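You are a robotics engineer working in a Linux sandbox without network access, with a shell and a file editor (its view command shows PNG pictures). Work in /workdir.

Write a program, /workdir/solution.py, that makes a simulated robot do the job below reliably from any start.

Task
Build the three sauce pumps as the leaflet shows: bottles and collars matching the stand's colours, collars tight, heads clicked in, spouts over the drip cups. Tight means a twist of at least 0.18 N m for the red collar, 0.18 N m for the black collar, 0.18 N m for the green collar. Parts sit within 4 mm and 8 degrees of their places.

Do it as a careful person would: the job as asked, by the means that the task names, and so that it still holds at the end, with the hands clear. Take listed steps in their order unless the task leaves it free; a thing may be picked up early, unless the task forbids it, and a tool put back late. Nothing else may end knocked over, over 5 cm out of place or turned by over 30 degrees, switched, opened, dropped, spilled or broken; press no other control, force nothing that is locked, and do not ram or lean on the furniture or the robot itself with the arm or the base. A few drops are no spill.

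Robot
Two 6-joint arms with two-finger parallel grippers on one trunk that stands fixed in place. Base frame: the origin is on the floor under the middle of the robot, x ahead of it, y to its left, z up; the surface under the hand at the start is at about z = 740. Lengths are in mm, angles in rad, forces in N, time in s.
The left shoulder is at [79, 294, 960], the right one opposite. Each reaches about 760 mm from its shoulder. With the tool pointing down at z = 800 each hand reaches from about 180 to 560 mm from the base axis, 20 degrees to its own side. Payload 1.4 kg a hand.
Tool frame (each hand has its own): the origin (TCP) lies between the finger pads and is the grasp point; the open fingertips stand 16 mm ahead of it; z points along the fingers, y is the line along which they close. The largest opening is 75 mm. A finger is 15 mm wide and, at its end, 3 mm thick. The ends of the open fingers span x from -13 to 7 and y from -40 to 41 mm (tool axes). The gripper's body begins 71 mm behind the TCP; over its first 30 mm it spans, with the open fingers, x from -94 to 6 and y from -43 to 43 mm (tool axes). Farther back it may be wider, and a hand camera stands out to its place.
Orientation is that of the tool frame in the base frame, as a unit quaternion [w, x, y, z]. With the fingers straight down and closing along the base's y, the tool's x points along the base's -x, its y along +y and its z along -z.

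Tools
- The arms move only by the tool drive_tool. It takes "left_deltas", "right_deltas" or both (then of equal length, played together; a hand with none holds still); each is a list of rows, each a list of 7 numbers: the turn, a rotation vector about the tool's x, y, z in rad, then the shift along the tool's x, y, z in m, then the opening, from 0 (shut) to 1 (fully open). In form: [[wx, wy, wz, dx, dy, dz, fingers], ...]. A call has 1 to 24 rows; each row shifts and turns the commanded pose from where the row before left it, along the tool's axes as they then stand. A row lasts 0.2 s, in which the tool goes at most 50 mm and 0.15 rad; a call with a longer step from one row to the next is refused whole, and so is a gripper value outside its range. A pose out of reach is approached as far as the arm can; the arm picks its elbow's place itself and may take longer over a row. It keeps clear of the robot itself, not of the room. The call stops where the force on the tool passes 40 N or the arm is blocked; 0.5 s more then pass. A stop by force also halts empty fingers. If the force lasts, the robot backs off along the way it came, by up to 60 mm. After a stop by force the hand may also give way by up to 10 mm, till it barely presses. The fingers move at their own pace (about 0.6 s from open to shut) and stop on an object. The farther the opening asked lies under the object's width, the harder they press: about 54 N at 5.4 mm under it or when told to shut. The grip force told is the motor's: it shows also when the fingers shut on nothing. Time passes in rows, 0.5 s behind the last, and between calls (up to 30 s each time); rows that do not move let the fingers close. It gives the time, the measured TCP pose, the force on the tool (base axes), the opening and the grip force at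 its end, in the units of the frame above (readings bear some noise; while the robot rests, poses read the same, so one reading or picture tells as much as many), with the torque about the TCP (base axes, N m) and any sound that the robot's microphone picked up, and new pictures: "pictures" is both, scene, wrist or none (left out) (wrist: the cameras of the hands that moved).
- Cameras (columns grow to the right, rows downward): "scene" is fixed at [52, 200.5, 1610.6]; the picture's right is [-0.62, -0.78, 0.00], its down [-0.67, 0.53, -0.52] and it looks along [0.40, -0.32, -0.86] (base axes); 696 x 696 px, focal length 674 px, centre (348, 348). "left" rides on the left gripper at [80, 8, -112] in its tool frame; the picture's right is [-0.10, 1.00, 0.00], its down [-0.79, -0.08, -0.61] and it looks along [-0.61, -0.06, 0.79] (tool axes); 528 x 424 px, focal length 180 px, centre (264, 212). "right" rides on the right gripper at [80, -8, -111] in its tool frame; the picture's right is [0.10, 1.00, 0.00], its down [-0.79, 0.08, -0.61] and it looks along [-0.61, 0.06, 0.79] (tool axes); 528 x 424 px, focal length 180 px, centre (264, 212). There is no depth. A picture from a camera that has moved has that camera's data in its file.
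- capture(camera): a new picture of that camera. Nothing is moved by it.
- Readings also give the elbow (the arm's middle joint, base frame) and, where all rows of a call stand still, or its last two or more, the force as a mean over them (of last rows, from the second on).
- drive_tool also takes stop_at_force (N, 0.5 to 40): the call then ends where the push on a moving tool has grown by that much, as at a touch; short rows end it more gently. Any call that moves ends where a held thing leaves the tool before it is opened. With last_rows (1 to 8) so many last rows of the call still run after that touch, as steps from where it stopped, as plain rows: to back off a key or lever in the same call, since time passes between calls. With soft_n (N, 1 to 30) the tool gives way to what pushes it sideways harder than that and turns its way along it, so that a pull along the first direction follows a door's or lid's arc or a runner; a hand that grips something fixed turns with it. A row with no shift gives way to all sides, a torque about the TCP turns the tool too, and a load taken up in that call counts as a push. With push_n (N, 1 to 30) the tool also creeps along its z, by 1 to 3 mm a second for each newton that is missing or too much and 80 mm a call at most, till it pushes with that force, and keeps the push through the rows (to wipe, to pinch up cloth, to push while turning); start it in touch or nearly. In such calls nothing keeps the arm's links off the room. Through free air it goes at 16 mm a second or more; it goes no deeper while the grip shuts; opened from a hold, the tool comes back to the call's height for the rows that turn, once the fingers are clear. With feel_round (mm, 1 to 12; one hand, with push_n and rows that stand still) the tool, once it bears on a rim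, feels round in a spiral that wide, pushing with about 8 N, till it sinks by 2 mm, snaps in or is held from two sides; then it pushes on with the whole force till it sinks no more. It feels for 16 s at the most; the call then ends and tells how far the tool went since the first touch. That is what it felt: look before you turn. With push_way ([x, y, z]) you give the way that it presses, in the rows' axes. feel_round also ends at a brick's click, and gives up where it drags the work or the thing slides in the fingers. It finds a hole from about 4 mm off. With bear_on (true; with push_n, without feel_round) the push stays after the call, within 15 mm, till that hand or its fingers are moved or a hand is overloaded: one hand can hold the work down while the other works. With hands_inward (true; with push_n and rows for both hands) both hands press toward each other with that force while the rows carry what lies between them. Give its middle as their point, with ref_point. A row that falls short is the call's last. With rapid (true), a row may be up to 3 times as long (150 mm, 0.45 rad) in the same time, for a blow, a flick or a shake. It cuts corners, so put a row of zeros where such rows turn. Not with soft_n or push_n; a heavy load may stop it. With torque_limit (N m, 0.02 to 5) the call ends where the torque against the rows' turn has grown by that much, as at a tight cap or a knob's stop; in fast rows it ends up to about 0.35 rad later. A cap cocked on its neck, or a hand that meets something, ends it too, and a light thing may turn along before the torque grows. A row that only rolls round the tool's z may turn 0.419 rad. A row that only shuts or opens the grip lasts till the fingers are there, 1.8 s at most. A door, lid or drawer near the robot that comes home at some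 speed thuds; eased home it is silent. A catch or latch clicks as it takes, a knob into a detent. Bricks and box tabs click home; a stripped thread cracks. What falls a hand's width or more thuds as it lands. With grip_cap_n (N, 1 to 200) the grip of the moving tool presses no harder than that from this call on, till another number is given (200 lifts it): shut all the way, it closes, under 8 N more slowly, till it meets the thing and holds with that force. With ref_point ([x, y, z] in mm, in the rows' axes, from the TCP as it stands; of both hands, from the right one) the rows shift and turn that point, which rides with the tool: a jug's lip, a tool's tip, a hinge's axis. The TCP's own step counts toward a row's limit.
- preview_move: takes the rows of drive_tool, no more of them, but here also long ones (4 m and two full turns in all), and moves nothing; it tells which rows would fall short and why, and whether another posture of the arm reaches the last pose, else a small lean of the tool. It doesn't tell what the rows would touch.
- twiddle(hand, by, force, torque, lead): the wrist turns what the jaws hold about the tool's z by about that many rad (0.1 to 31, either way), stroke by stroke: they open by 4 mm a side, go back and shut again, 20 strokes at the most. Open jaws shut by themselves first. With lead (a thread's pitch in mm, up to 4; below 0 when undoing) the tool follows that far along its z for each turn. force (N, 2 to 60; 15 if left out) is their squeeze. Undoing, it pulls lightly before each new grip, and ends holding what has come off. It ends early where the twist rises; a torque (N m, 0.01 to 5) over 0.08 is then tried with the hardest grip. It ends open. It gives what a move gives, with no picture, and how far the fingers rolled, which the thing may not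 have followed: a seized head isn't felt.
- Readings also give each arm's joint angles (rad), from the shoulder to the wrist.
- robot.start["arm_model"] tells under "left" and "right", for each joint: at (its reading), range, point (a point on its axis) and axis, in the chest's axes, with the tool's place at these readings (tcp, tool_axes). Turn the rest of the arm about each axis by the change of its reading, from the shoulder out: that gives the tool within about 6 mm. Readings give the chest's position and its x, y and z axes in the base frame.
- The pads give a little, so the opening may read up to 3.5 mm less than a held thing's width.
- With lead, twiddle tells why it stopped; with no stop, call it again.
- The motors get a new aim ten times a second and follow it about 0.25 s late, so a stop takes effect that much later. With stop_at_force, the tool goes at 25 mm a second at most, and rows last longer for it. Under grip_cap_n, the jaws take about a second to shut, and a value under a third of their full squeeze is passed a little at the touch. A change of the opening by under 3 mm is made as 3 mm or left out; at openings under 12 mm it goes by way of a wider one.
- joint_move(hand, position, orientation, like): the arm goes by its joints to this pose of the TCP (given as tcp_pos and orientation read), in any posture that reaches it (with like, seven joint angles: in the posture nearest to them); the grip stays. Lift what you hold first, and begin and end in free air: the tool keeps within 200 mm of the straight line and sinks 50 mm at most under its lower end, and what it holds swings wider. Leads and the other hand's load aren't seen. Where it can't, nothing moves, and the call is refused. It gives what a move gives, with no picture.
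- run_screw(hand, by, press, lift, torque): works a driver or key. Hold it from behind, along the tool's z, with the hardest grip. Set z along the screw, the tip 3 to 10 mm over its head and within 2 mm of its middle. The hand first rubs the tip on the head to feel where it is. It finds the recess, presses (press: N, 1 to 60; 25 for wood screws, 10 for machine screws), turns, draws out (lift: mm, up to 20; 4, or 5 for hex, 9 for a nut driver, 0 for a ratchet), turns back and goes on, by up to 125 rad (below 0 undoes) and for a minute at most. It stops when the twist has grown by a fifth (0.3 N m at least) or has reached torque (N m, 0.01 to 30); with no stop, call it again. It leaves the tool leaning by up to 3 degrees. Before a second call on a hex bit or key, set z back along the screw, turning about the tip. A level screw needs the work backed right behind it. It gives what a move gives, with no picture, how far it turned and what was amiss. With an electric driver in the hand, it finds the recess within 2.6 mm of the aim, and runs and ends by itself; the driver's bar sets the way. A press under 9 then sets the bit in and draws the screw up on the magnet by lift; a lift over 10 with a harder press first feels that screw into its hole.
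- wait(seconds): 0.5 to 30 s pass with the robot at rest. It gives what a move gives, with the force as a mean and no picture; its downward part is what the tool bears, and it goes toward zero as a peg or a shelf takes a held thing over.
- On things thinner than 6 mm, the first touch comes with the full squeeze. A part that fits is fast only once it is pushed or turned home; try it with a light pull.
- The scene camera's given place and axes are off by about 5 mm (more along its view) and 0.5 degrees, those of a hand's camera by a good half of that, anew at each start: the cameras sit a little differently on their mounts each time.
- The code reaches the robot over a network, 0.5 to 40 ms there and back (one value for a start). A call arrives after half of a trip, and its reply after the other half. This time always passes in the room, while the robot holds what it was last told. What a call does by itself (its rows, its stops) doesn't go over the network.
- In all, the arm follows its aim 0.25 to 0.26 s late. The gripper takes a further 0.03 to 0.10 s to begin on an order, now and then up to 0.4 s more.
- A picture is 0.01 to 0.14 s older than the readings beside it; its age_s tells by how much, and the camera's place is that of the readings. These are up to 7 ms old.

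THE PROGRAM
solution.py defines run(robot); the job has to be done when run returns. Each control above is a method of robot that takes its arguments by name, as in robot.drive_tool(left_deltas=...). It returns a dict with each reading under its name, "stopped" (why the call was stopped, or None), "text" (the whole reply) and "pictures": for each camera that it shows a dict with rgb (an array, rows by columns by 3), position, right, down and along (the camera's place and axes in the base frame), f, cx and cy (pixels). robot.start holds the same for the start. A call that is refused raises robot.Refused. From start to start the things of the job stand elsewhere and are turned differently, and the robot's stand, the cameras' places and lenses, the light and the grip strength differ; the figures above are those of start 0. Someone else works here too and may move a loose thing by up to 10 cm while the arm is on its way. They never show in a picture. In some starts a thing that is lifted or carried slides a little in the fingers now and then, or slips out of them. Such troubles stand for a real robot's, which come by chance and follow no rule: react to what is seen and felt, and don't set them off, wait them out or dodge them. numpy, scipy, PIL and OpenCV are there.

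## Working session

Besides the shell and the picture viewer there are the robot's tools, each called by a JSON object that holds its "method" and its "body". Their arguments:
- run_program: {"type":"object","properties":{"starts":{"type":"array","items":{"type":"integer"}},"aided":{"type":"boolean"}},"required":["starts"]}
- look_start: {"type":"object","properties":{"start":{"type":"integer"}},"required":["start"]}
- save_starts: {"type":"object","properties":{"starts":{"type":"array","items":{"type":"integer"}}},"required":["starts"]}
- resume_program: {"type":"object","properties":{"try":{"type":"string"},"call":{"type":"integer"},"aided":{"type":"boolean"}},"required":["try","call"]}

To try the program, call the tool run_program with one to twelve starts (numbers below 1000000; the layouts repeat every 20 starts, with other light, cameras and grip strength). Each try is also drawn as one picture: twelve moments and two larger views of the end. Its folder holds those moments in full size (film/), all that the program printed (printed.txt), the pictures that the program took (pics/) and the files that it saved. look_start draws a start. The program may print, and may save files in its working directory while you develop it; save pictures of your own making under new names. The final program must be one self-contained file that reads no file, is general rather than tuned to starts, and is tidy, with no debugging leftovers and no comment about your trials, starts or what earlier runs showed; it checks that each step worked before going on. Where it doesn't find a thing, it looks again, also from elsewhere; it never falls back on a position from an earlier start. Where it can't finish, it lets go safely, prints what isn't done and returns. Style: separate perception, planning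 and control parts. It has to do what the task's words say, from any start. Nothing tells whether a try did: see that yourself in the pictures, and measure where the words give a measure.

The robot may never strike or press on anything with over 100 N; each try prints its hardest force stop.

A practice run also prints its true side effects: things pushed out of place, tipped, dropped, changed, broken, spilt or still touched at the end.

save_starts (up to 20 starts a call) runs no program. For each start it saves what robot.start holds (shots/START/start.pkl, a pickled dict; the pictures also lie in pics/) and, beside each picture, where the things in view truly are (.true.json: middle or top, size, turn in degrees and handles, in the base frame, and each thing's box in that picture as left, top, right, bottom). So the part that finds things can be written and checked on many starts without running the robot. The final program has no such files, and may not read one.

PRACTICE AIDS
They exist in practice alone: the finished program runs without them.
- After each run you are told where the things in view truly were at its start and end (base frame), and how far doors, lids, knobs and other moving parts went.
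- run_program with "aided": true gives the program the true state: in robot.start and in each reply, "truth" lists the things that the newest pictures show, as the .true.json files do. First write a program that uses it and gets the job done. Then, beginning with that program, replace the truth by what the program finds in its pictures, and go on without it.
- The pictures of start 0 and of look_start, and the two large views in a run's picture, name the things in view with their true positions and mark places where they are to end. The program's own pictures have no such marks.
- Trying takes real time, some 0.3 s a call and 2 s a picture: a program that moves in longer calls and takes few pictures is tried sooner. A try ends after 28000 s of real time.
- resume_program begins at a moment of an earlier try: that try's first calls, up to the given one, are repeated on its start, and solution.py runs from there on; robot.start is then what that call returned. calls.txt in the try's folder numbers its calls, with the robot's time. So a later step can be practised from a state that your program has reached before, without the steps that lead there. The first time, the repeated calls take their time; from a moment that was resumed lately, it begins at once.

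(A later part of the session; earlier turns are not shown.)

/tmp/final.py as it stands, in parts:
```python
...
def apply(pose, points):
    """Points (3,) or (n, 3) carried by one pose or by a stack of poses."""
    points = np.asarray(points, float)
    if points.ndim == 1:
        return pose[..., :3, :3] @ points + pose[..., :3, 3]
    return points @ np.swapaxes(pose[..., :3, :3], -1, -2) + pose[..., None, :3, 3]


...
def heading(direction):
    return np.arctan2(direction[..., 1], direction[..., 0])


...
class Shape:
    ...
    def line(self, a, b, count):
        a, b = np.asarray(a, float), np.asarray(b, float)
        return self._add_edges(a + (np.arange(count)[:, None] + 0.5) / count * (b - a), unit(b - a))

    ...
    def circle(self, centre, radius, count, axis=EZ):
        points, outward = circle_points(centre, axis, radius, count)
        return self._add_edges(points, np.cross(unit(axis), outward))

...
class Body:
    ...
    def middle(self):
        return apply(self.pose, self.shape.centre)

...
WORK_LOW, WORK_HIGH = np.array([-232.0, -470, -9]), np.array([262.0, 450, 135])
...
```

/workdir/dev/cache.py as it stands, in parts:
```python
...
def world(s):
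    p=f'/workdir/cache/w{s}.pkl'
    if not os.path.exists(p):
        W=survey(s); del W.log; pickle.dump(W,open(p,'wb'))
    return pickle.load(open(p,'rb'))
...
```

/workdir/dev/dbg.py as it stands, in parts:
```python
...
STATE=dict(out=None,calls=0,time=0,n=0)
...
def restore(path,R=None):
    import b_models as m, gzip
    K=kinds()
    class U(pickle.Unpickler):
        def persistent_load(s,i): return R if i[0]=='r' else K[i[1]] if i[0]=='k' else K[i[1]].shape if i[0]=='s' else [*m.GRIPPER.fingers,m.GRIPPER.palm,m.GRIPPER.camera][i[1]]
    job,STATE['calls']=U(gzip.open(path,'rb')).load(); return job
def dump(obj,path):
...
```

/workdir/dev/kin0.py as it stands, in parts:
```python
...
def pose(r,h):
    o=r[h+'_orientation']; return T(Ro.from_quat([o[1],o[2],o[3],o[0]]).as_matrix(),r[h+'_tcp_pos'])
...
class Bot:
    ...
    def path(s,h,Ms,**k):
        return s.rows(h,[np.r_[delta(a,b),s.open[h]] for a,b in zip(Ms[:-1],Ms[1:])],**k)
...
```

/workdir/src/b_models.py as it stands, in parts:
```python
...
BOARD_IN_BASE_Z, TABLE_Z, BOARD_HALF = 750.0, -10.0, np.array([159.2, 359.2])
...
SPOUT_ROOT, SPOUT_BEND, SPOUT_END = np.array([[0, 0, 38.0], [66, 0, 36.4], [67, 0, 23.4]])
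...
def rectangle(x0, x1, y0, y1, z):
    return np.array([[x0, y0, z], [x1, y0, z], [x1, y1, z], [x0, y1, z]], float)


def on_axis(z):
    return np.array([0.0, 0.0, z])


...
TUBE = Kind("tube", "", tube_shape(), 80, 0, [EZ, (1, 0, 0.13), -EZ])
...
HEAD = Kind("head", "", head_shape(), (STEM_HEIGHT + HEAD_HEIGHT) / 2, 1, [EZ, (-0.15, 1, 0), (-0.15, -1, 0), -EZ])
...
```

View /workdir/pics/m.png

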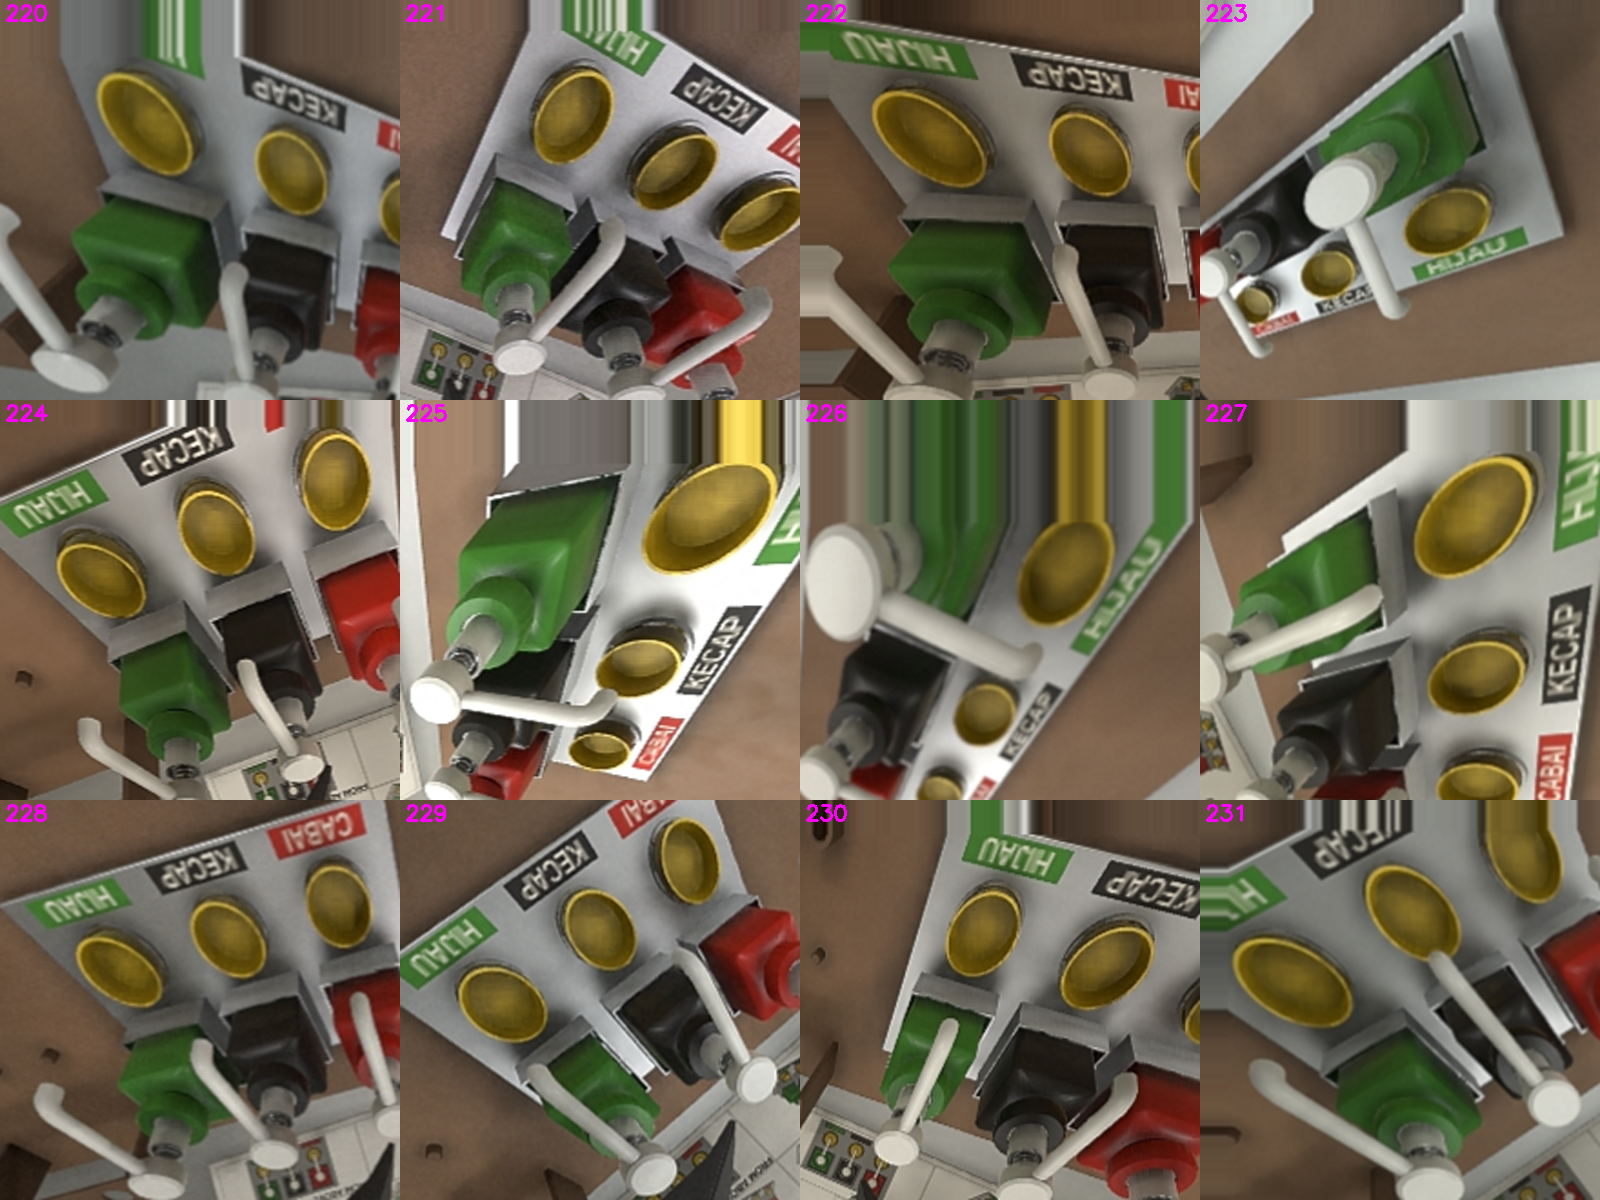

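```bash
cd /workdir
cat dev/plan.py | head -40; cat dev/dbg.py | head -60; sed -n 1,40p src/b_models.py; sed -n 168,216p src/b_models.py; sed -n 246,262p src/b_models.py
```

```text
import sys,os; os.environ['OMP_NUM_THREADS']='1'; sys.path[:0]=['/workdir/src','/workdir/dev']
from m_job import *
import dbg,pickle,time
dbg.STATE['out']=open('/dev/null','w')
KINDS={str(k):k for k in KIT}
def known(s):
    from cache import world
    V=world(s); W=World(V.base_pose); W.arms=V.arms; L=pickle.load(open(f'/workdir/cache/p{s}.pkl','rb')); [setattr(b.shape,"screens",[]) for b in L[-1][1]]; W.obstacles=[Body(b.shape.finish(),b.pose) for b in L[-1][1]]
    W.parts=[Part(KINDS[n],p) for n,p in L[:-1]]
    for a in W.arms: a.q=HOME.copy()
    return W
def run(s):
    W=known(s); out=[]; rng=np.random.default_rng(0)
    foreseen = [Part(kind, upright((POCKET_X, y, FITTINGS[kind.name].seat))) for y in STATION_Y.values() for kind in (BOTTLES["red"], TUBE)]
    for p in sorted(W.loose(),key=lambda p:p.middle[0]):
        if p.kind.name not in ("drip cup", "bottle") and abs(p.middle[1]) < 220 and p.middle[0] > 0:
            t=time.time(); c=Router(W,p,(),rng,foreseen=foreseen).cost_of_taking()
            if c>5:
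                c2,H=Router(W,p,(),rng).aim_at_free_places().plan_taking()
                out.append(f"{s:2d} EARLY {str(p.kind):13s} at {p.middle.round()} up {p.pose[2,2]:.1f} cost {c:.1f} -> {c2:.1f} t {time.time()-t:.1f} "+' '.join(map(dbg.describe,H)))
                if H: p.pose=H[-1].part_pose
    for name in FITTINGS:
        todo=[p for p in W.parts if p.kind.name==name]
        for c in ('red','black','green'):
            ps=[p for p in todo if p.kind.colour in('',c)]
            if not ps or not all(W.stack(name,c)): continue
            p=min(ps,key=lambda p:p.middle[0]-3*p.middle[2]); todo.remove(p); t=time.time()
            G=berths_in_pump(W,p,c); cost,H=Router(W,p,G,rng).plan_taking(); t=time.time()-t
            if cost>(8 if len(sys.argv)!=2 else -1) or t>15: out.append(f"{s:2d} {str(p.kind):13s} at {p.middle.round()} up {p.pose[2,2]:.1f} cost {cost:.1f} t {t:.1f} "+' '.join(map(dbg.describe,H)))
            p.station=c; p.fast=name in('collar','head'); p.pose=G[0].pose; p.pose=seat_of(W,p,c)
            if p.fast:
                st=plan_stroke(W,p,apply(p.pose,on_axis(9 if name=='collar' else 36.7)),41 if name=='collar' else 28,-4*np.pi if name=='collar' else 0.05)
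                if st is None or name=='collar' and abs(st.angle)<1: out.append(f"{s:2d} stroke {name} {c} {st and np.degrees(st.angle)}")
    return '\n'.join(out)
if __name__=='__main__':
    for k in KINDS.values(): grips_of(k)
    from multiprocessing import Pool
    with Pool(2) as P:
        for o in P.imap(run,[int(a) for a in sys.argv[1:]] or range(20)): o and print(o,flush=True)
"debug helpers for runs"
import pickle,time,os,sys,json
import numpy as np, cv2
np.set_printoptions(precision=1,suppress=True,linewidth=220)
STATE=dict(out=None,calls=0,time=0,n=0)
def P(*a):
    if STATE['out'] is None: STATE['out']=open('out.txt','a')
    print(f"[{STATE['calls']:4d} {STATE['time']:5.0f}s cpu{time.process_time():4.0f}]",*[round(float(x),2) if isinstance(x,(float,np.floating)) else x for x in a],file=STATE['out'],flush=True)
class Counting:
    def __init__(s,robot): s._r=robot; s.last=robot.start; s.truths=[(0,robot.start['truth'])] if robot.start.get('truth') else []; STATE['robot']=s
    def __getattr__(s,k):
        v=getattr(s._r,k)
        if not callable(v) or k=='Refused': return v
        def f(**kw):
            STATE['calls']+=1; r=v(**kw); STATE['time']=r.get('time',STATE['time'])
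            if k=='capture' and r.get('truth'): s.truths=s.truths[-25:]+[(STATE['calls'],r['truth'])]
            if k!='capture':
                s.last=r
                with open('replies.txt','a') as o: print(STATE['calls'],k,{a:b for a,b in kw.items() if 'deltas' not in a},'|',' '.join(l for l in r['text'].split('\n') if not l.startswith(('left_','right_','chest','time'))),file=o)
            return r
        return f
def snap(view,bodies,scene,tag,centre=None,half=70,sc=4):
    from dv import draw,around
    os.makedirs('dbg',exist_ok=True); STATE['n']+=1
    box=around(view,centre,half) if centre is not None else None
    im=draw(view,bodies,scene,sc=sc if box else 1.2,box=box,gamma=.75,r=14)
    cv2.putText(im,f"{STATE['calls']} {tag}",(4,16),0,.5,(255,255,0),1,cv2.LINE_AA)
    cv2.imwrite(f"dbg/{STATE['calls']:04d}_{STATE['n']:03d}_{tag.replace(' ','_')}.jpg",im[...,::-1])
D6=np.repeat([57.3,1],3)
def start_number():
    import re; m=re.search(r'start(\d+)',os.getcwd()); return int(m.group(1)) if m else 0
def describe(h):
    t=h.tool; return f"{h.arm.name[0]}({t[0,3]:.0f},{t[1,3]:.0f},{t[2,3]:.0f} w{h.width:.0f} tilt{np.degrees(np.arccos(np.clip(-t[2,2],-1,1))):.0f})"
def tell_truth(p):
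    R=STATE.get('robot')
    if R is None or not R.truths: return ''
    from dv import board0
    B=board0(start_number()); T=[(c,t) for c,L in R.truths for t in L if p.kind.name.split()[-1] in t['name'] and p.kind.colour in t['name']]
    last=[x for x in T if x[0]==R.truths[-1][0] and np.linalg.norm(x[1]['centre']-B-p.middle)<25]
    c,t=min(last or T[::-1],key=lambda x:np.linalg.norm(x[1]['centre']-B-p.middle),default=(0,None))
    return '' if t is None else f"| true-est {np.array(t['centre'])-B-p.middle} tilt {t['tilt']} (est {np.degrees(np.arccos(np.clip(p.pose[2,2],-1,1))):.0f}) yaw {t.get('yaw')} age {STATE['calls']-c}"
def kinds():
    import b_models as m
    return {str(k):k for k in m.KIT}
def checkpoint(job,task):
    import b_models as m
    K=kinds()
    class Pk(pickle.Pickler):
        def persistent_id(s,o):
            if isinstance(o,m.Kind): return ('k',str(o))
            if isinstance(o,m.Shape):
                for n,k in K.items():
                    if k.shape is o: return ('s',n)
                for n,k in enumerate([*m.GRIPPER.fingers,m.GRIPPER.palm,m.GRIPPER.camera]):
                    if k is o: return ('g',n)
            if isinstance(o,Counting): return ('r','')
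    job.control.reply={k:v for k,v in job.control.reply.items() if k!='pictures'}
    os.makedirs('cp',exist_ok=True)
    import gzip
    with gzip.open(f"cp/{STATE['calls']}.pkl",'wb',compresslevel=1) as f: Pk(f).dump((job,STATE['calls']))
from a_geometry import *

# ======================================================================================================================
# Models of the things and of the hand. The origin of the board's frame is the middle of the board's top.
# ======================================================================================================================

GREY, BROWN, RED, GREEN, BLACK, YELLOW, WHITE, COIL, PAPER, UNKNOWN = range(10)
COLOURS = {"red": RED, "black": BLACK, "green": GREEN}

BOARD_IN_BASE_Z, TABLE_Z, BOARD_HALF = 750.0, -10.0, np.array([159.2, 359.2])
PLATE_Z, POCKET_X, POCKET_TOP, RING_X = 7.5, 55.3, 43.8, -11.0
STATION_Y = {"red": 80.0, "black": 0.0, "green": -80.0}
HOLDER_YS = (-200.0, -255.0, -310.0)
PEG_X, PEG_TOP, SOCKET_X, SOCKET_TOP, RACK_X, RACK_TOP = 35.4, 12.3, -39.6, 25.2, 125.0, 99.5
STAND_MIDDLE, HOLDERS_MIDDLE, RACK_MIDDLE = np.array([(30, 0, 0), (0, HOLDER_YS[1], 0), (RACK_X, HOLDER_YS[1], 0)])

CUP_HEIGHT, CUP_RADIUS = 20.0, 22.3
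BOTTLE_HALF, BOTTLE_HEIGHT, NECK_RADIUS = 27.4, 104.0, 16.2
TUBE_HEIGHT, TUBE_RADIUS, BORE_RADIUS, FLANGE_Z, FLANGE_TOP = 119.4, 10.4, 7.5, 93.0, 95.0
COLLAR_HEIGHT, COLLAR_RADIUS, COLLAR_HOLE, COLLAR_CEILING = 16.0, 20.5, 11.0, 14.0
SPRING_HEIGHT, SPRING_RADIUS = 36.0, 6.85
STEM_HEIGHT, STEM_RADIUS, HEAD_HEIGHT, KNOB_RADIUS = 27.0, 4.75, 44.5, 14.0
SPOUT_ROOT, SPOUT_BEND, SPOUT_END = np.array([[0, 0, 38.0], [66, 0, 36.4], [67, 0, 23.4]])
SPOUT_RADIUS = 4.1

LEAFLET_HALF, LEAFLET_LENGTH, LEAFLET_LEAN = 210.0, 300.0, 30 * DEG
MAX_OPENING, FINGERTIP = 75.0, 16.0


def rectangle(x0, x1, y0, y1, z):
    return np.array([[x0, y0, z], [x1, y0, z], [x1, y1, z], [x0, y1, z]], float)


def on_axis(z):
    return np.array([0.0, 0.0, z])


def board_shape():
    (x, y), shape = BOARD_HALF, Shape(BROWN)
    shape.box((-x, -y, TABLE_Z + 2.9), (x, y, 0))
        self.rests, self.material = unit(rests), shape.solids[0].material
        self.stands = name in ("drip cup", "bottle", "collar")
        self.thickness = max(-solid.distance(self.anchor[None])[0] for solid in shape.solids)
        self.skin = shape.skin(float(np.clip(self.thickness / 2, 4, 9)))
        self.corners = shape.corners[ConvexHull(shape.corners).vertices]
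        step, random = float(np.clip(self.thickness / 3, 2.5, 8)), np.random.default_rng(0)
        grid = np.mgrid[tuple(slice(a - 12, b + 12, step) for a, b in zip(shape.corners.min(0), shape.corners.max(0)))]
        grid = random.permutation(grid.reshape(3, -1).T)
        depth = shape.distance(grid, 12)
        kept = random.random(len(grid)) < np.where(depth < -4, 0.3, 1)
        self.core, self.halo = grid[(depth < -1) & kept][:140], grid[(depth > 3) & (depth < 8)][:100]

    def __str__(self):
        return f"{self.colour} {self.name}".strip()

    def nearest_rest(self, poses):
        """For each pose: the one of rests that is nearest to pointing up, as a direction in the outer frame."""
        azimuth = heading(poses[..., 2, :3])
        if self.turns:
            azimuth = azimuth - wrap(azimuth, 2 * np.pi / self.turns)
        ups = self.rests @ np.swapaxes(poses[..., :3, :3] @ rot_about(EZ, azimuth), -1, -2)
        return np.take_along_axis(ups, ups[..., 2:].argmax(-2)[..., None], -2)[..., 0, :]

    def hover(self, poses):
        """How far above the ground the part's lowest point is."""
        corners = apply(poses, self.corners)
        return (corners[..., 2] - ground(corners)).min(-1)


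def ground(points):
    x, y = points[..., 0], points[..., 1]
    on_board = (np.abs(x) < BOARD_HALF[0]) & (np.abs(y) < BOARD_HALF[1])
    return np.where((x > -55.2) & (x < 94.7) & (np.abs(y) < 124.6), PLATE_Z, np.where(on_board, 0, TABLE_Z))


CUP = Kind("drip cup", "", cup_shape(), CUP_HEIGHT / 2, 0, [EZ, -EZ])
BOTTLES = {colour: Kind("bottle", colour, bottle_shape(material), 44, 4, [EZ, EX])
           for colour, material in COLOURS.items()}
TUBE = Kind("tube", "", tube_shape(), 80, 0, [EZ, (1, 0, 0.13), -EZ])
COLLARS = {colour: Kind("collar", colour, collar_shape(material), COLLAR_HEIGHT / 2, 0, [EZ, EX, -EZ])
           for colour, material in COLOURS.items()}
SPRING = Kind("spring", "", spring_shape(), SPRING_HEIGHT / 2, 0, [EZ, EX, -EZ])
HEAD = Kind("head", "", head_shape(), (STEM_HEIGHT + HEAD_HEIGHT) / 2, 1, [EZ, (-0.15, 1, 0), (-0.15, -1, 0), -EZ])


KIT = [BOTTLES["green"], BOTTLES["red"], BOTTLES["black"], *COLLARS.values()] + 3 * [CUP, TUBE, HEAD, SPRING]


class Part(Body):
    guides: tuple = ()


NECK_TOP = PLATE_Z + BOTTLE_HEIGHT
TUBE_TOP = NECK_TOP - FLANGE_Z + TUBE_HEIGHT
SPRING_TOP = TUBE_TOP + 12
IN_RACK = np.array([(RACK_X, y, RACK_TOP - FLANGE_Z) for y in HOLDER_YS])
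THREAD_PITCH, NEARLY_TIGHT_LEVEL, TIGHT_LEVEL = 3.0, 101.7, 100.0
CLICKED_LEVEL, SPOUT_HEADING = 124.9, np.pi

# In the leaflet's order.
FITTINGS = {
    "drip cup": Fitting(0, PLATE_Z + 3, PLATE_Z, 2.5, (0, 3, 7), 2.5),
    "bottle": Fitting(0, POCKET_TOP, PLATE_Z, 2.5, (0, 10), 5),
    "tube": Fitting(0, NECK_TOP, NECK_TOP - FLANGE_Z, 3.0, (0, 12, 24), 5, ("bottle",)),
    "collar": Fitting(COLLAR_CEILING, TUBE_TOP, 106.0, 0.6, (1,), 7, ("tube", "bottle")),
    "spring": Fitting(0, TUBE_TOP, SPRING_TOP - SPRING_HEIGHT, 0.6, (2, 8, 13), 13, ("tube", "collar", "bottle")),
```

```bash
cd /workdir && sed -n 100,215p src/c_kinematics.py
```

```text
        self.chain, self.base_guess = chain, base_pose
        self.numbers, self.covariance = np.zeros(len(self.SPREAD)), np.diag(self.SPREAD ** 2)
        self.readings, self.poses, self.weights = [], [], []

    def _base(self, numbers):
        return step_pose(self.base_guess, numbers[:6], apply(self.base_guess, self.chain.root))

    def _true_joints(self, q, numbers):
        return q + numbers[6:12] + numbers[12:18] * self.chain.loads(q)

    def tool(self, q, numbers=None):
        numbers = self.numbers if numbers is None else numbers
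        offset = frame(rot(numbers[18:21]), numbers[21:])
        return self._base(numbers) @ self.chain.forward(self._true_joints(q, numbers)) @ offset

    def links(self, q):
        """Shoulder, elbow, the wrist's first joint, its middle and the end of its motor."""
        points, link = self.chain.joints_at(self._true_joints(q, self.numbers))
        points = np.concatenate([points, points[..., 3:, :] - 70 * link[..., None, :, 0]], -2)
        base = self._base(self.numbers)
        return points @ base[:3, :3].T + base[:3, 3]

    def solve(self, pose):
        """The readings for tool poses, and the room that they leave to the arm's limits (below 0: out of reach)."""
        offset = frame(rot(self.numbers[18:21]), self.numbers[21:])
        true, stretch = self.chain.inverse(inverse(self._base(self.numbers)) @ pose @ inverse(offset))
        q = 2 * true - self._true_joints(true, self.numbers)
        q = q + true - self._true_joints(q, self.numbers)
        room = np.min([np.minimum(a - JOINT_LOW, JOINT_HIGH - a).min(-1) for a in (q, true)], 0)
        bend = np.minimum(q[..., 2], true[..., 2]) - ELBOW_SET
        body = self.chain.body_room(self.chain.forward(q))
        return q, np.min([room, 0.7 * (bend - LEAST_BEND), stretch / 15, body / 100], 0)

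    def _jacobian(self, q):
        now = self.tool(q)
        steps = np.diag(self.SPREAD * 1e-3)
        return np.stack([pose_step(now, self.tool(q, self.numbers + s)) / s.sum() for s in steps], -1)

    def doubt(self, q):
        """Covariance of the tool's pose at these readings."""
        jacobian = self._jacobian(q)
        return jacobian @ self.covariance @ jacobian.T + np.diag(self.SCATTER ** 2)

    def move_frame(self, motion):
        self.base_guess, self.poses = motion @ self.base_guess, [motion @ pose for pose in self.poses]

    def learn(self, q, pose, information):
        """Takes in a tool pose that was seen at readings q."""
        self.readings.append(q)
        self.poses.append(pose)
        self.weights.append(np.linalg.inv(np.linalg.inv(information) + np.diag(self.SCATTER ** 2)))
        q, poses, weights = np.array(self.readings), np.array(self.poses), np.array(self.weights)
        for _ in range(3 if len(q) < 6 else 1):
            miss, jacobian = pose_step(self.tool(q), poses), self._jacobian(q)
            trust = 1 / (1 + np.einsum("ni,nij,nj->n", miss, weights, miss) / 40) if len(q) > 5 else np.ones(len(q))
            weighted = np.swapaxes(jacobian, 1, 2) @ weights * trust[:, None, None]
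            self.covariance = np.linalg.inv((weighted @ jacobian).sum(0) + np.diag(self.SPREAD ** -2))
            self.numbers = self.numbers + self.covariance @ (np.einsum("nki,ni->k", weighted, miss)
                                                             - self.numbers / self.SPREAD ** 2)


LINK_RADII = (50.0, 55.0, 42.0, 42.0)
LINK_SHAPES = [link_shape(*size) for size in zip((UPPER_ARM, FOREARM, WRIST_LINK, 70), LINK_RADII)]


class ArmState:
    """What is known of one arm: its readings, its calibration, its camera's mount and what it holds.

    clarity is the support that its camera's views have lately given to things whose places are sure.
    """

    def __init__(self, name, base_pose):
        self.name, self.side = name, 1 if name == "left" else -1
        self.chain = Chain(self.side)
        self.model = Calibration(self.chain, base_pose)
        self.q, self.opening = np.zeros(6), MAX_OPENING
        self.mount, self.clarity = np.eye(4), 0.65
        self.held, self.site, self.in_hand, self.held_width = None, np.zeros(3), np.eye(4), 0.0
        self.seen_at, self.seen_miss = np.zeros(6), np.zeros(6)

    def miss(self, q):
        """What the calibration missed at the last located picture; that holds for readings near it."""
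        return self.seen_miss * np.exp(-0.5 * (norm(q - self.seen_at) / 0.6) ** 2)

    @property
    def tool(self):
        modelled = self.model.tool(self.q)
        return step_pose(modelled, self.miss(self.q), modelled[:3, 3])

    @property
    def root(self):
        return self.model.links(np.zeros(6))[0] - SHOULDER_SET * EX

    def readings_for(self, pose):
        """The joint readings at which the tool truly has this pose."""
        return self.model.solve(step_pose(pose, -self.miss(self.model.solve(pose)[0]), pose[:3, 3]))[0]

    def saw_tool_at(self, pose, information=None):
        if information is not None:
            self.model.learn(self.q, pose, information)
        self.seen_at, self.seen_miss = self.q, pose_step(self.model.tool(self.q), pose)
        if self.held:
            self.held.pose = pose @ self.in_hand

    def link_bodies(self):
        joints = self.model.links(self.q)
        return [Body(shape, frame(axes_from(b - a, across(b - a)), a))
                for shape, a, b in zip(LINK_SHAPES, joints, joints[1:])]

    def bodies(self):
        return GRIPPER.bodies(self.tool, self.opening) + self.link_bodies()
```

```bash
cd /workdir && cat > dev/layouts.py <<'E'
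import sys,os; os.environ['OMP_NUM_THREADS']='1'; sys.path[:0]=['/workdir/src','/workdir/dev']
from m_job import *
import dbg,glob,pickle
dbg.STATE['out']=open('/dev/null','w')
def first_cp(r): return min(glob.glob(r+'/cp/*.pkl'),key=lambda p:int(os.path.basename(p)[:-4]))
def all_first():
    out={}
    for r in sorted(glob.glob('/workdir/runs/04[789]_*')+glob.glob('/workdir/runs/051_*')):
        out.setdefault(int(r.split('start')[1])%20,[]).append(first_cp(r))
    return out
if __name__=='__main__':
    best={}
    for L,ps in sorted(all_first().items()):
        js=[(len(dbg.restore(p).world.parts),p) for p in ps]; n,p=max(js); best[L]=p
        W=dbg.restore(p).world
        print(L,n,(-W.base_pose[:2,3]).round(),'leaflet',W.obstacles[0].pose[:2,3].round(),np.degrees(heading(W.obstacles[0].pose[:3,0])).round(),'heaps',[o.middle.round() for o in W.obstacles[1:]])
    pickle.dump(best,open('/workdir/cache/first_cps.pkl','wb'))
    col={'drip cup':(0,200,230),'bottle':(0,0,220),'tube':(220,0,0),'collar':(0,150,0),'spring':(0,0,0),'head':(200,0,200)}
    ims=[]
    for mode in (0,1):
        im=np.full((700,1100,3),255,np.uint8)
        def px(p): return (int(550-p[1]),int(400-p[0]))
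        cv2.rectangle(im,px(BOARD_HALF),px(-BOARD_HALF),(150,150,150)); cv2.rectangle(im,px(WORK_LOW),px(WORK_HIGH),(200,200,100))
        cv2.rectangle(im,px((-55,-125)),px((95,125)),(150,150,150)); cv2.rectangle(im,px((110,-335)),px((140,-175)),(150,150,150))
        for L,p in best.items():
            W=dbg.restore(p).world; off=mode*(-W.base_pose[:3,3]-(490,-150,0))
            for q in W.parts:
                up=q.pose[2,2]; c=col[q.kind.name]
                if q.kind in (TUBE,HEAD) and abs(up)<.8: a,b=apply(q.pose,np.array([on_axis(0),on_axis(119)] if q.kind is TUBE else [on_axis(38),SPOUT_BEND]))+off; cv2.line(im,px(a),px(b),c,1)
                cv2.circle(im,px(q.middle+off),4,c,-1 if up>.85 else 1)
            o=W.obstacles[0]; C=apply(o.pose,o.shape.corners)+off; C=C[C[:,2]-off[2]<5]; cv2.polylines(im,[cv2.convexHull(np.array([px(c) for c in C]))],True,(200,200,200))
        ims.append(im)
    cv2.imwrite('/workdir/pics/m.png',np.vstack(ims))
E
python dev/layouts.py
```

```text
0 18 [ 489. -187.] leaflet [221.  80.] 9.0 heaps [array([ 24., 520.,  68.])]
1 18 [ 490. -240.] leaflet [211.  66.] -5.0 heaps [array([ 24., 504.,  72.])]
2 18 [ 439. -175.] leaflet [218. -50.] -2.0 heaps [array([ 16., 524.,  76.])]
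3 18 [547. -27.] leaflet [213.  23.] -3.0 heaps [array([ 24., 504.,  64.])]
4 18 [ 438. -149.] leaflet [236.  33.] -1.0 heaps [array([ 24., 512.,  72.])]
5 18 [ 437. -256.] leaflet [207.  64.] 1.0 heaps [array([ 24., 528.,  72.])]
6 18 [ 488. -140.] leaflet [213. -44.] 1.0 heaps [array([ 24., 520.,  72.])]
7 18 [ 443. -190.] leaflet [235. -88.] 10.0 heaps [array([ 12., 524.,  72.])]
8 18 [ 506. -227.] leaflet [193.   0.] -0.0 heaps [array([ 28., 524.,  68.])]
9 18 [ 449. -109.] leaflet [194.  -0.] 0.0 heaps [array([ 20., 504.,  72.])]
10 18 [ 440. -247.] leaflet [216. -16.] -5.0 heaps [array([ 24., 508.,  68.])]
11 18 [449. -89.] leaflet [194.   0.] 0.0 heaps [array([ 20., 508.,  68.])]
12 18 [ 475. -120.] leaflet [231.  -5.] 8.0 heaps [array([ 16., 528.,  80.])]
13 18 [ 483. -207.] leaflet [233.  26.] 6.0 heaps [array([ 24., 508.,  68.])]
14 18 [ 482. -218.] leaflet [218. -91.] -3.0 heaps [array([ 24., 520.,  68.])]
15 18 [ 445. -153.] leaflet [218.  13.] -1.0 heaps [array([ 24., 512.,  76.])]
16 18 [ 438. -208.] leaflet [ 181. -119.] 0.0 heaps [array([ 24., 528.,  76.])]
17 18 [ 432. -138.] leaflet [194.   0.] 0.0 heaps [array([ 16., 520.,  76.])]
18 18 [ 491. -190.] leaflet [194.  -0.] -0.0 heaps [array([ 24., 512.,  76.])]
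19 18 [ 493. -240.] leaflet [236. -60.] 8.0 heaps [array([ 40., 524.,  68.])]
```

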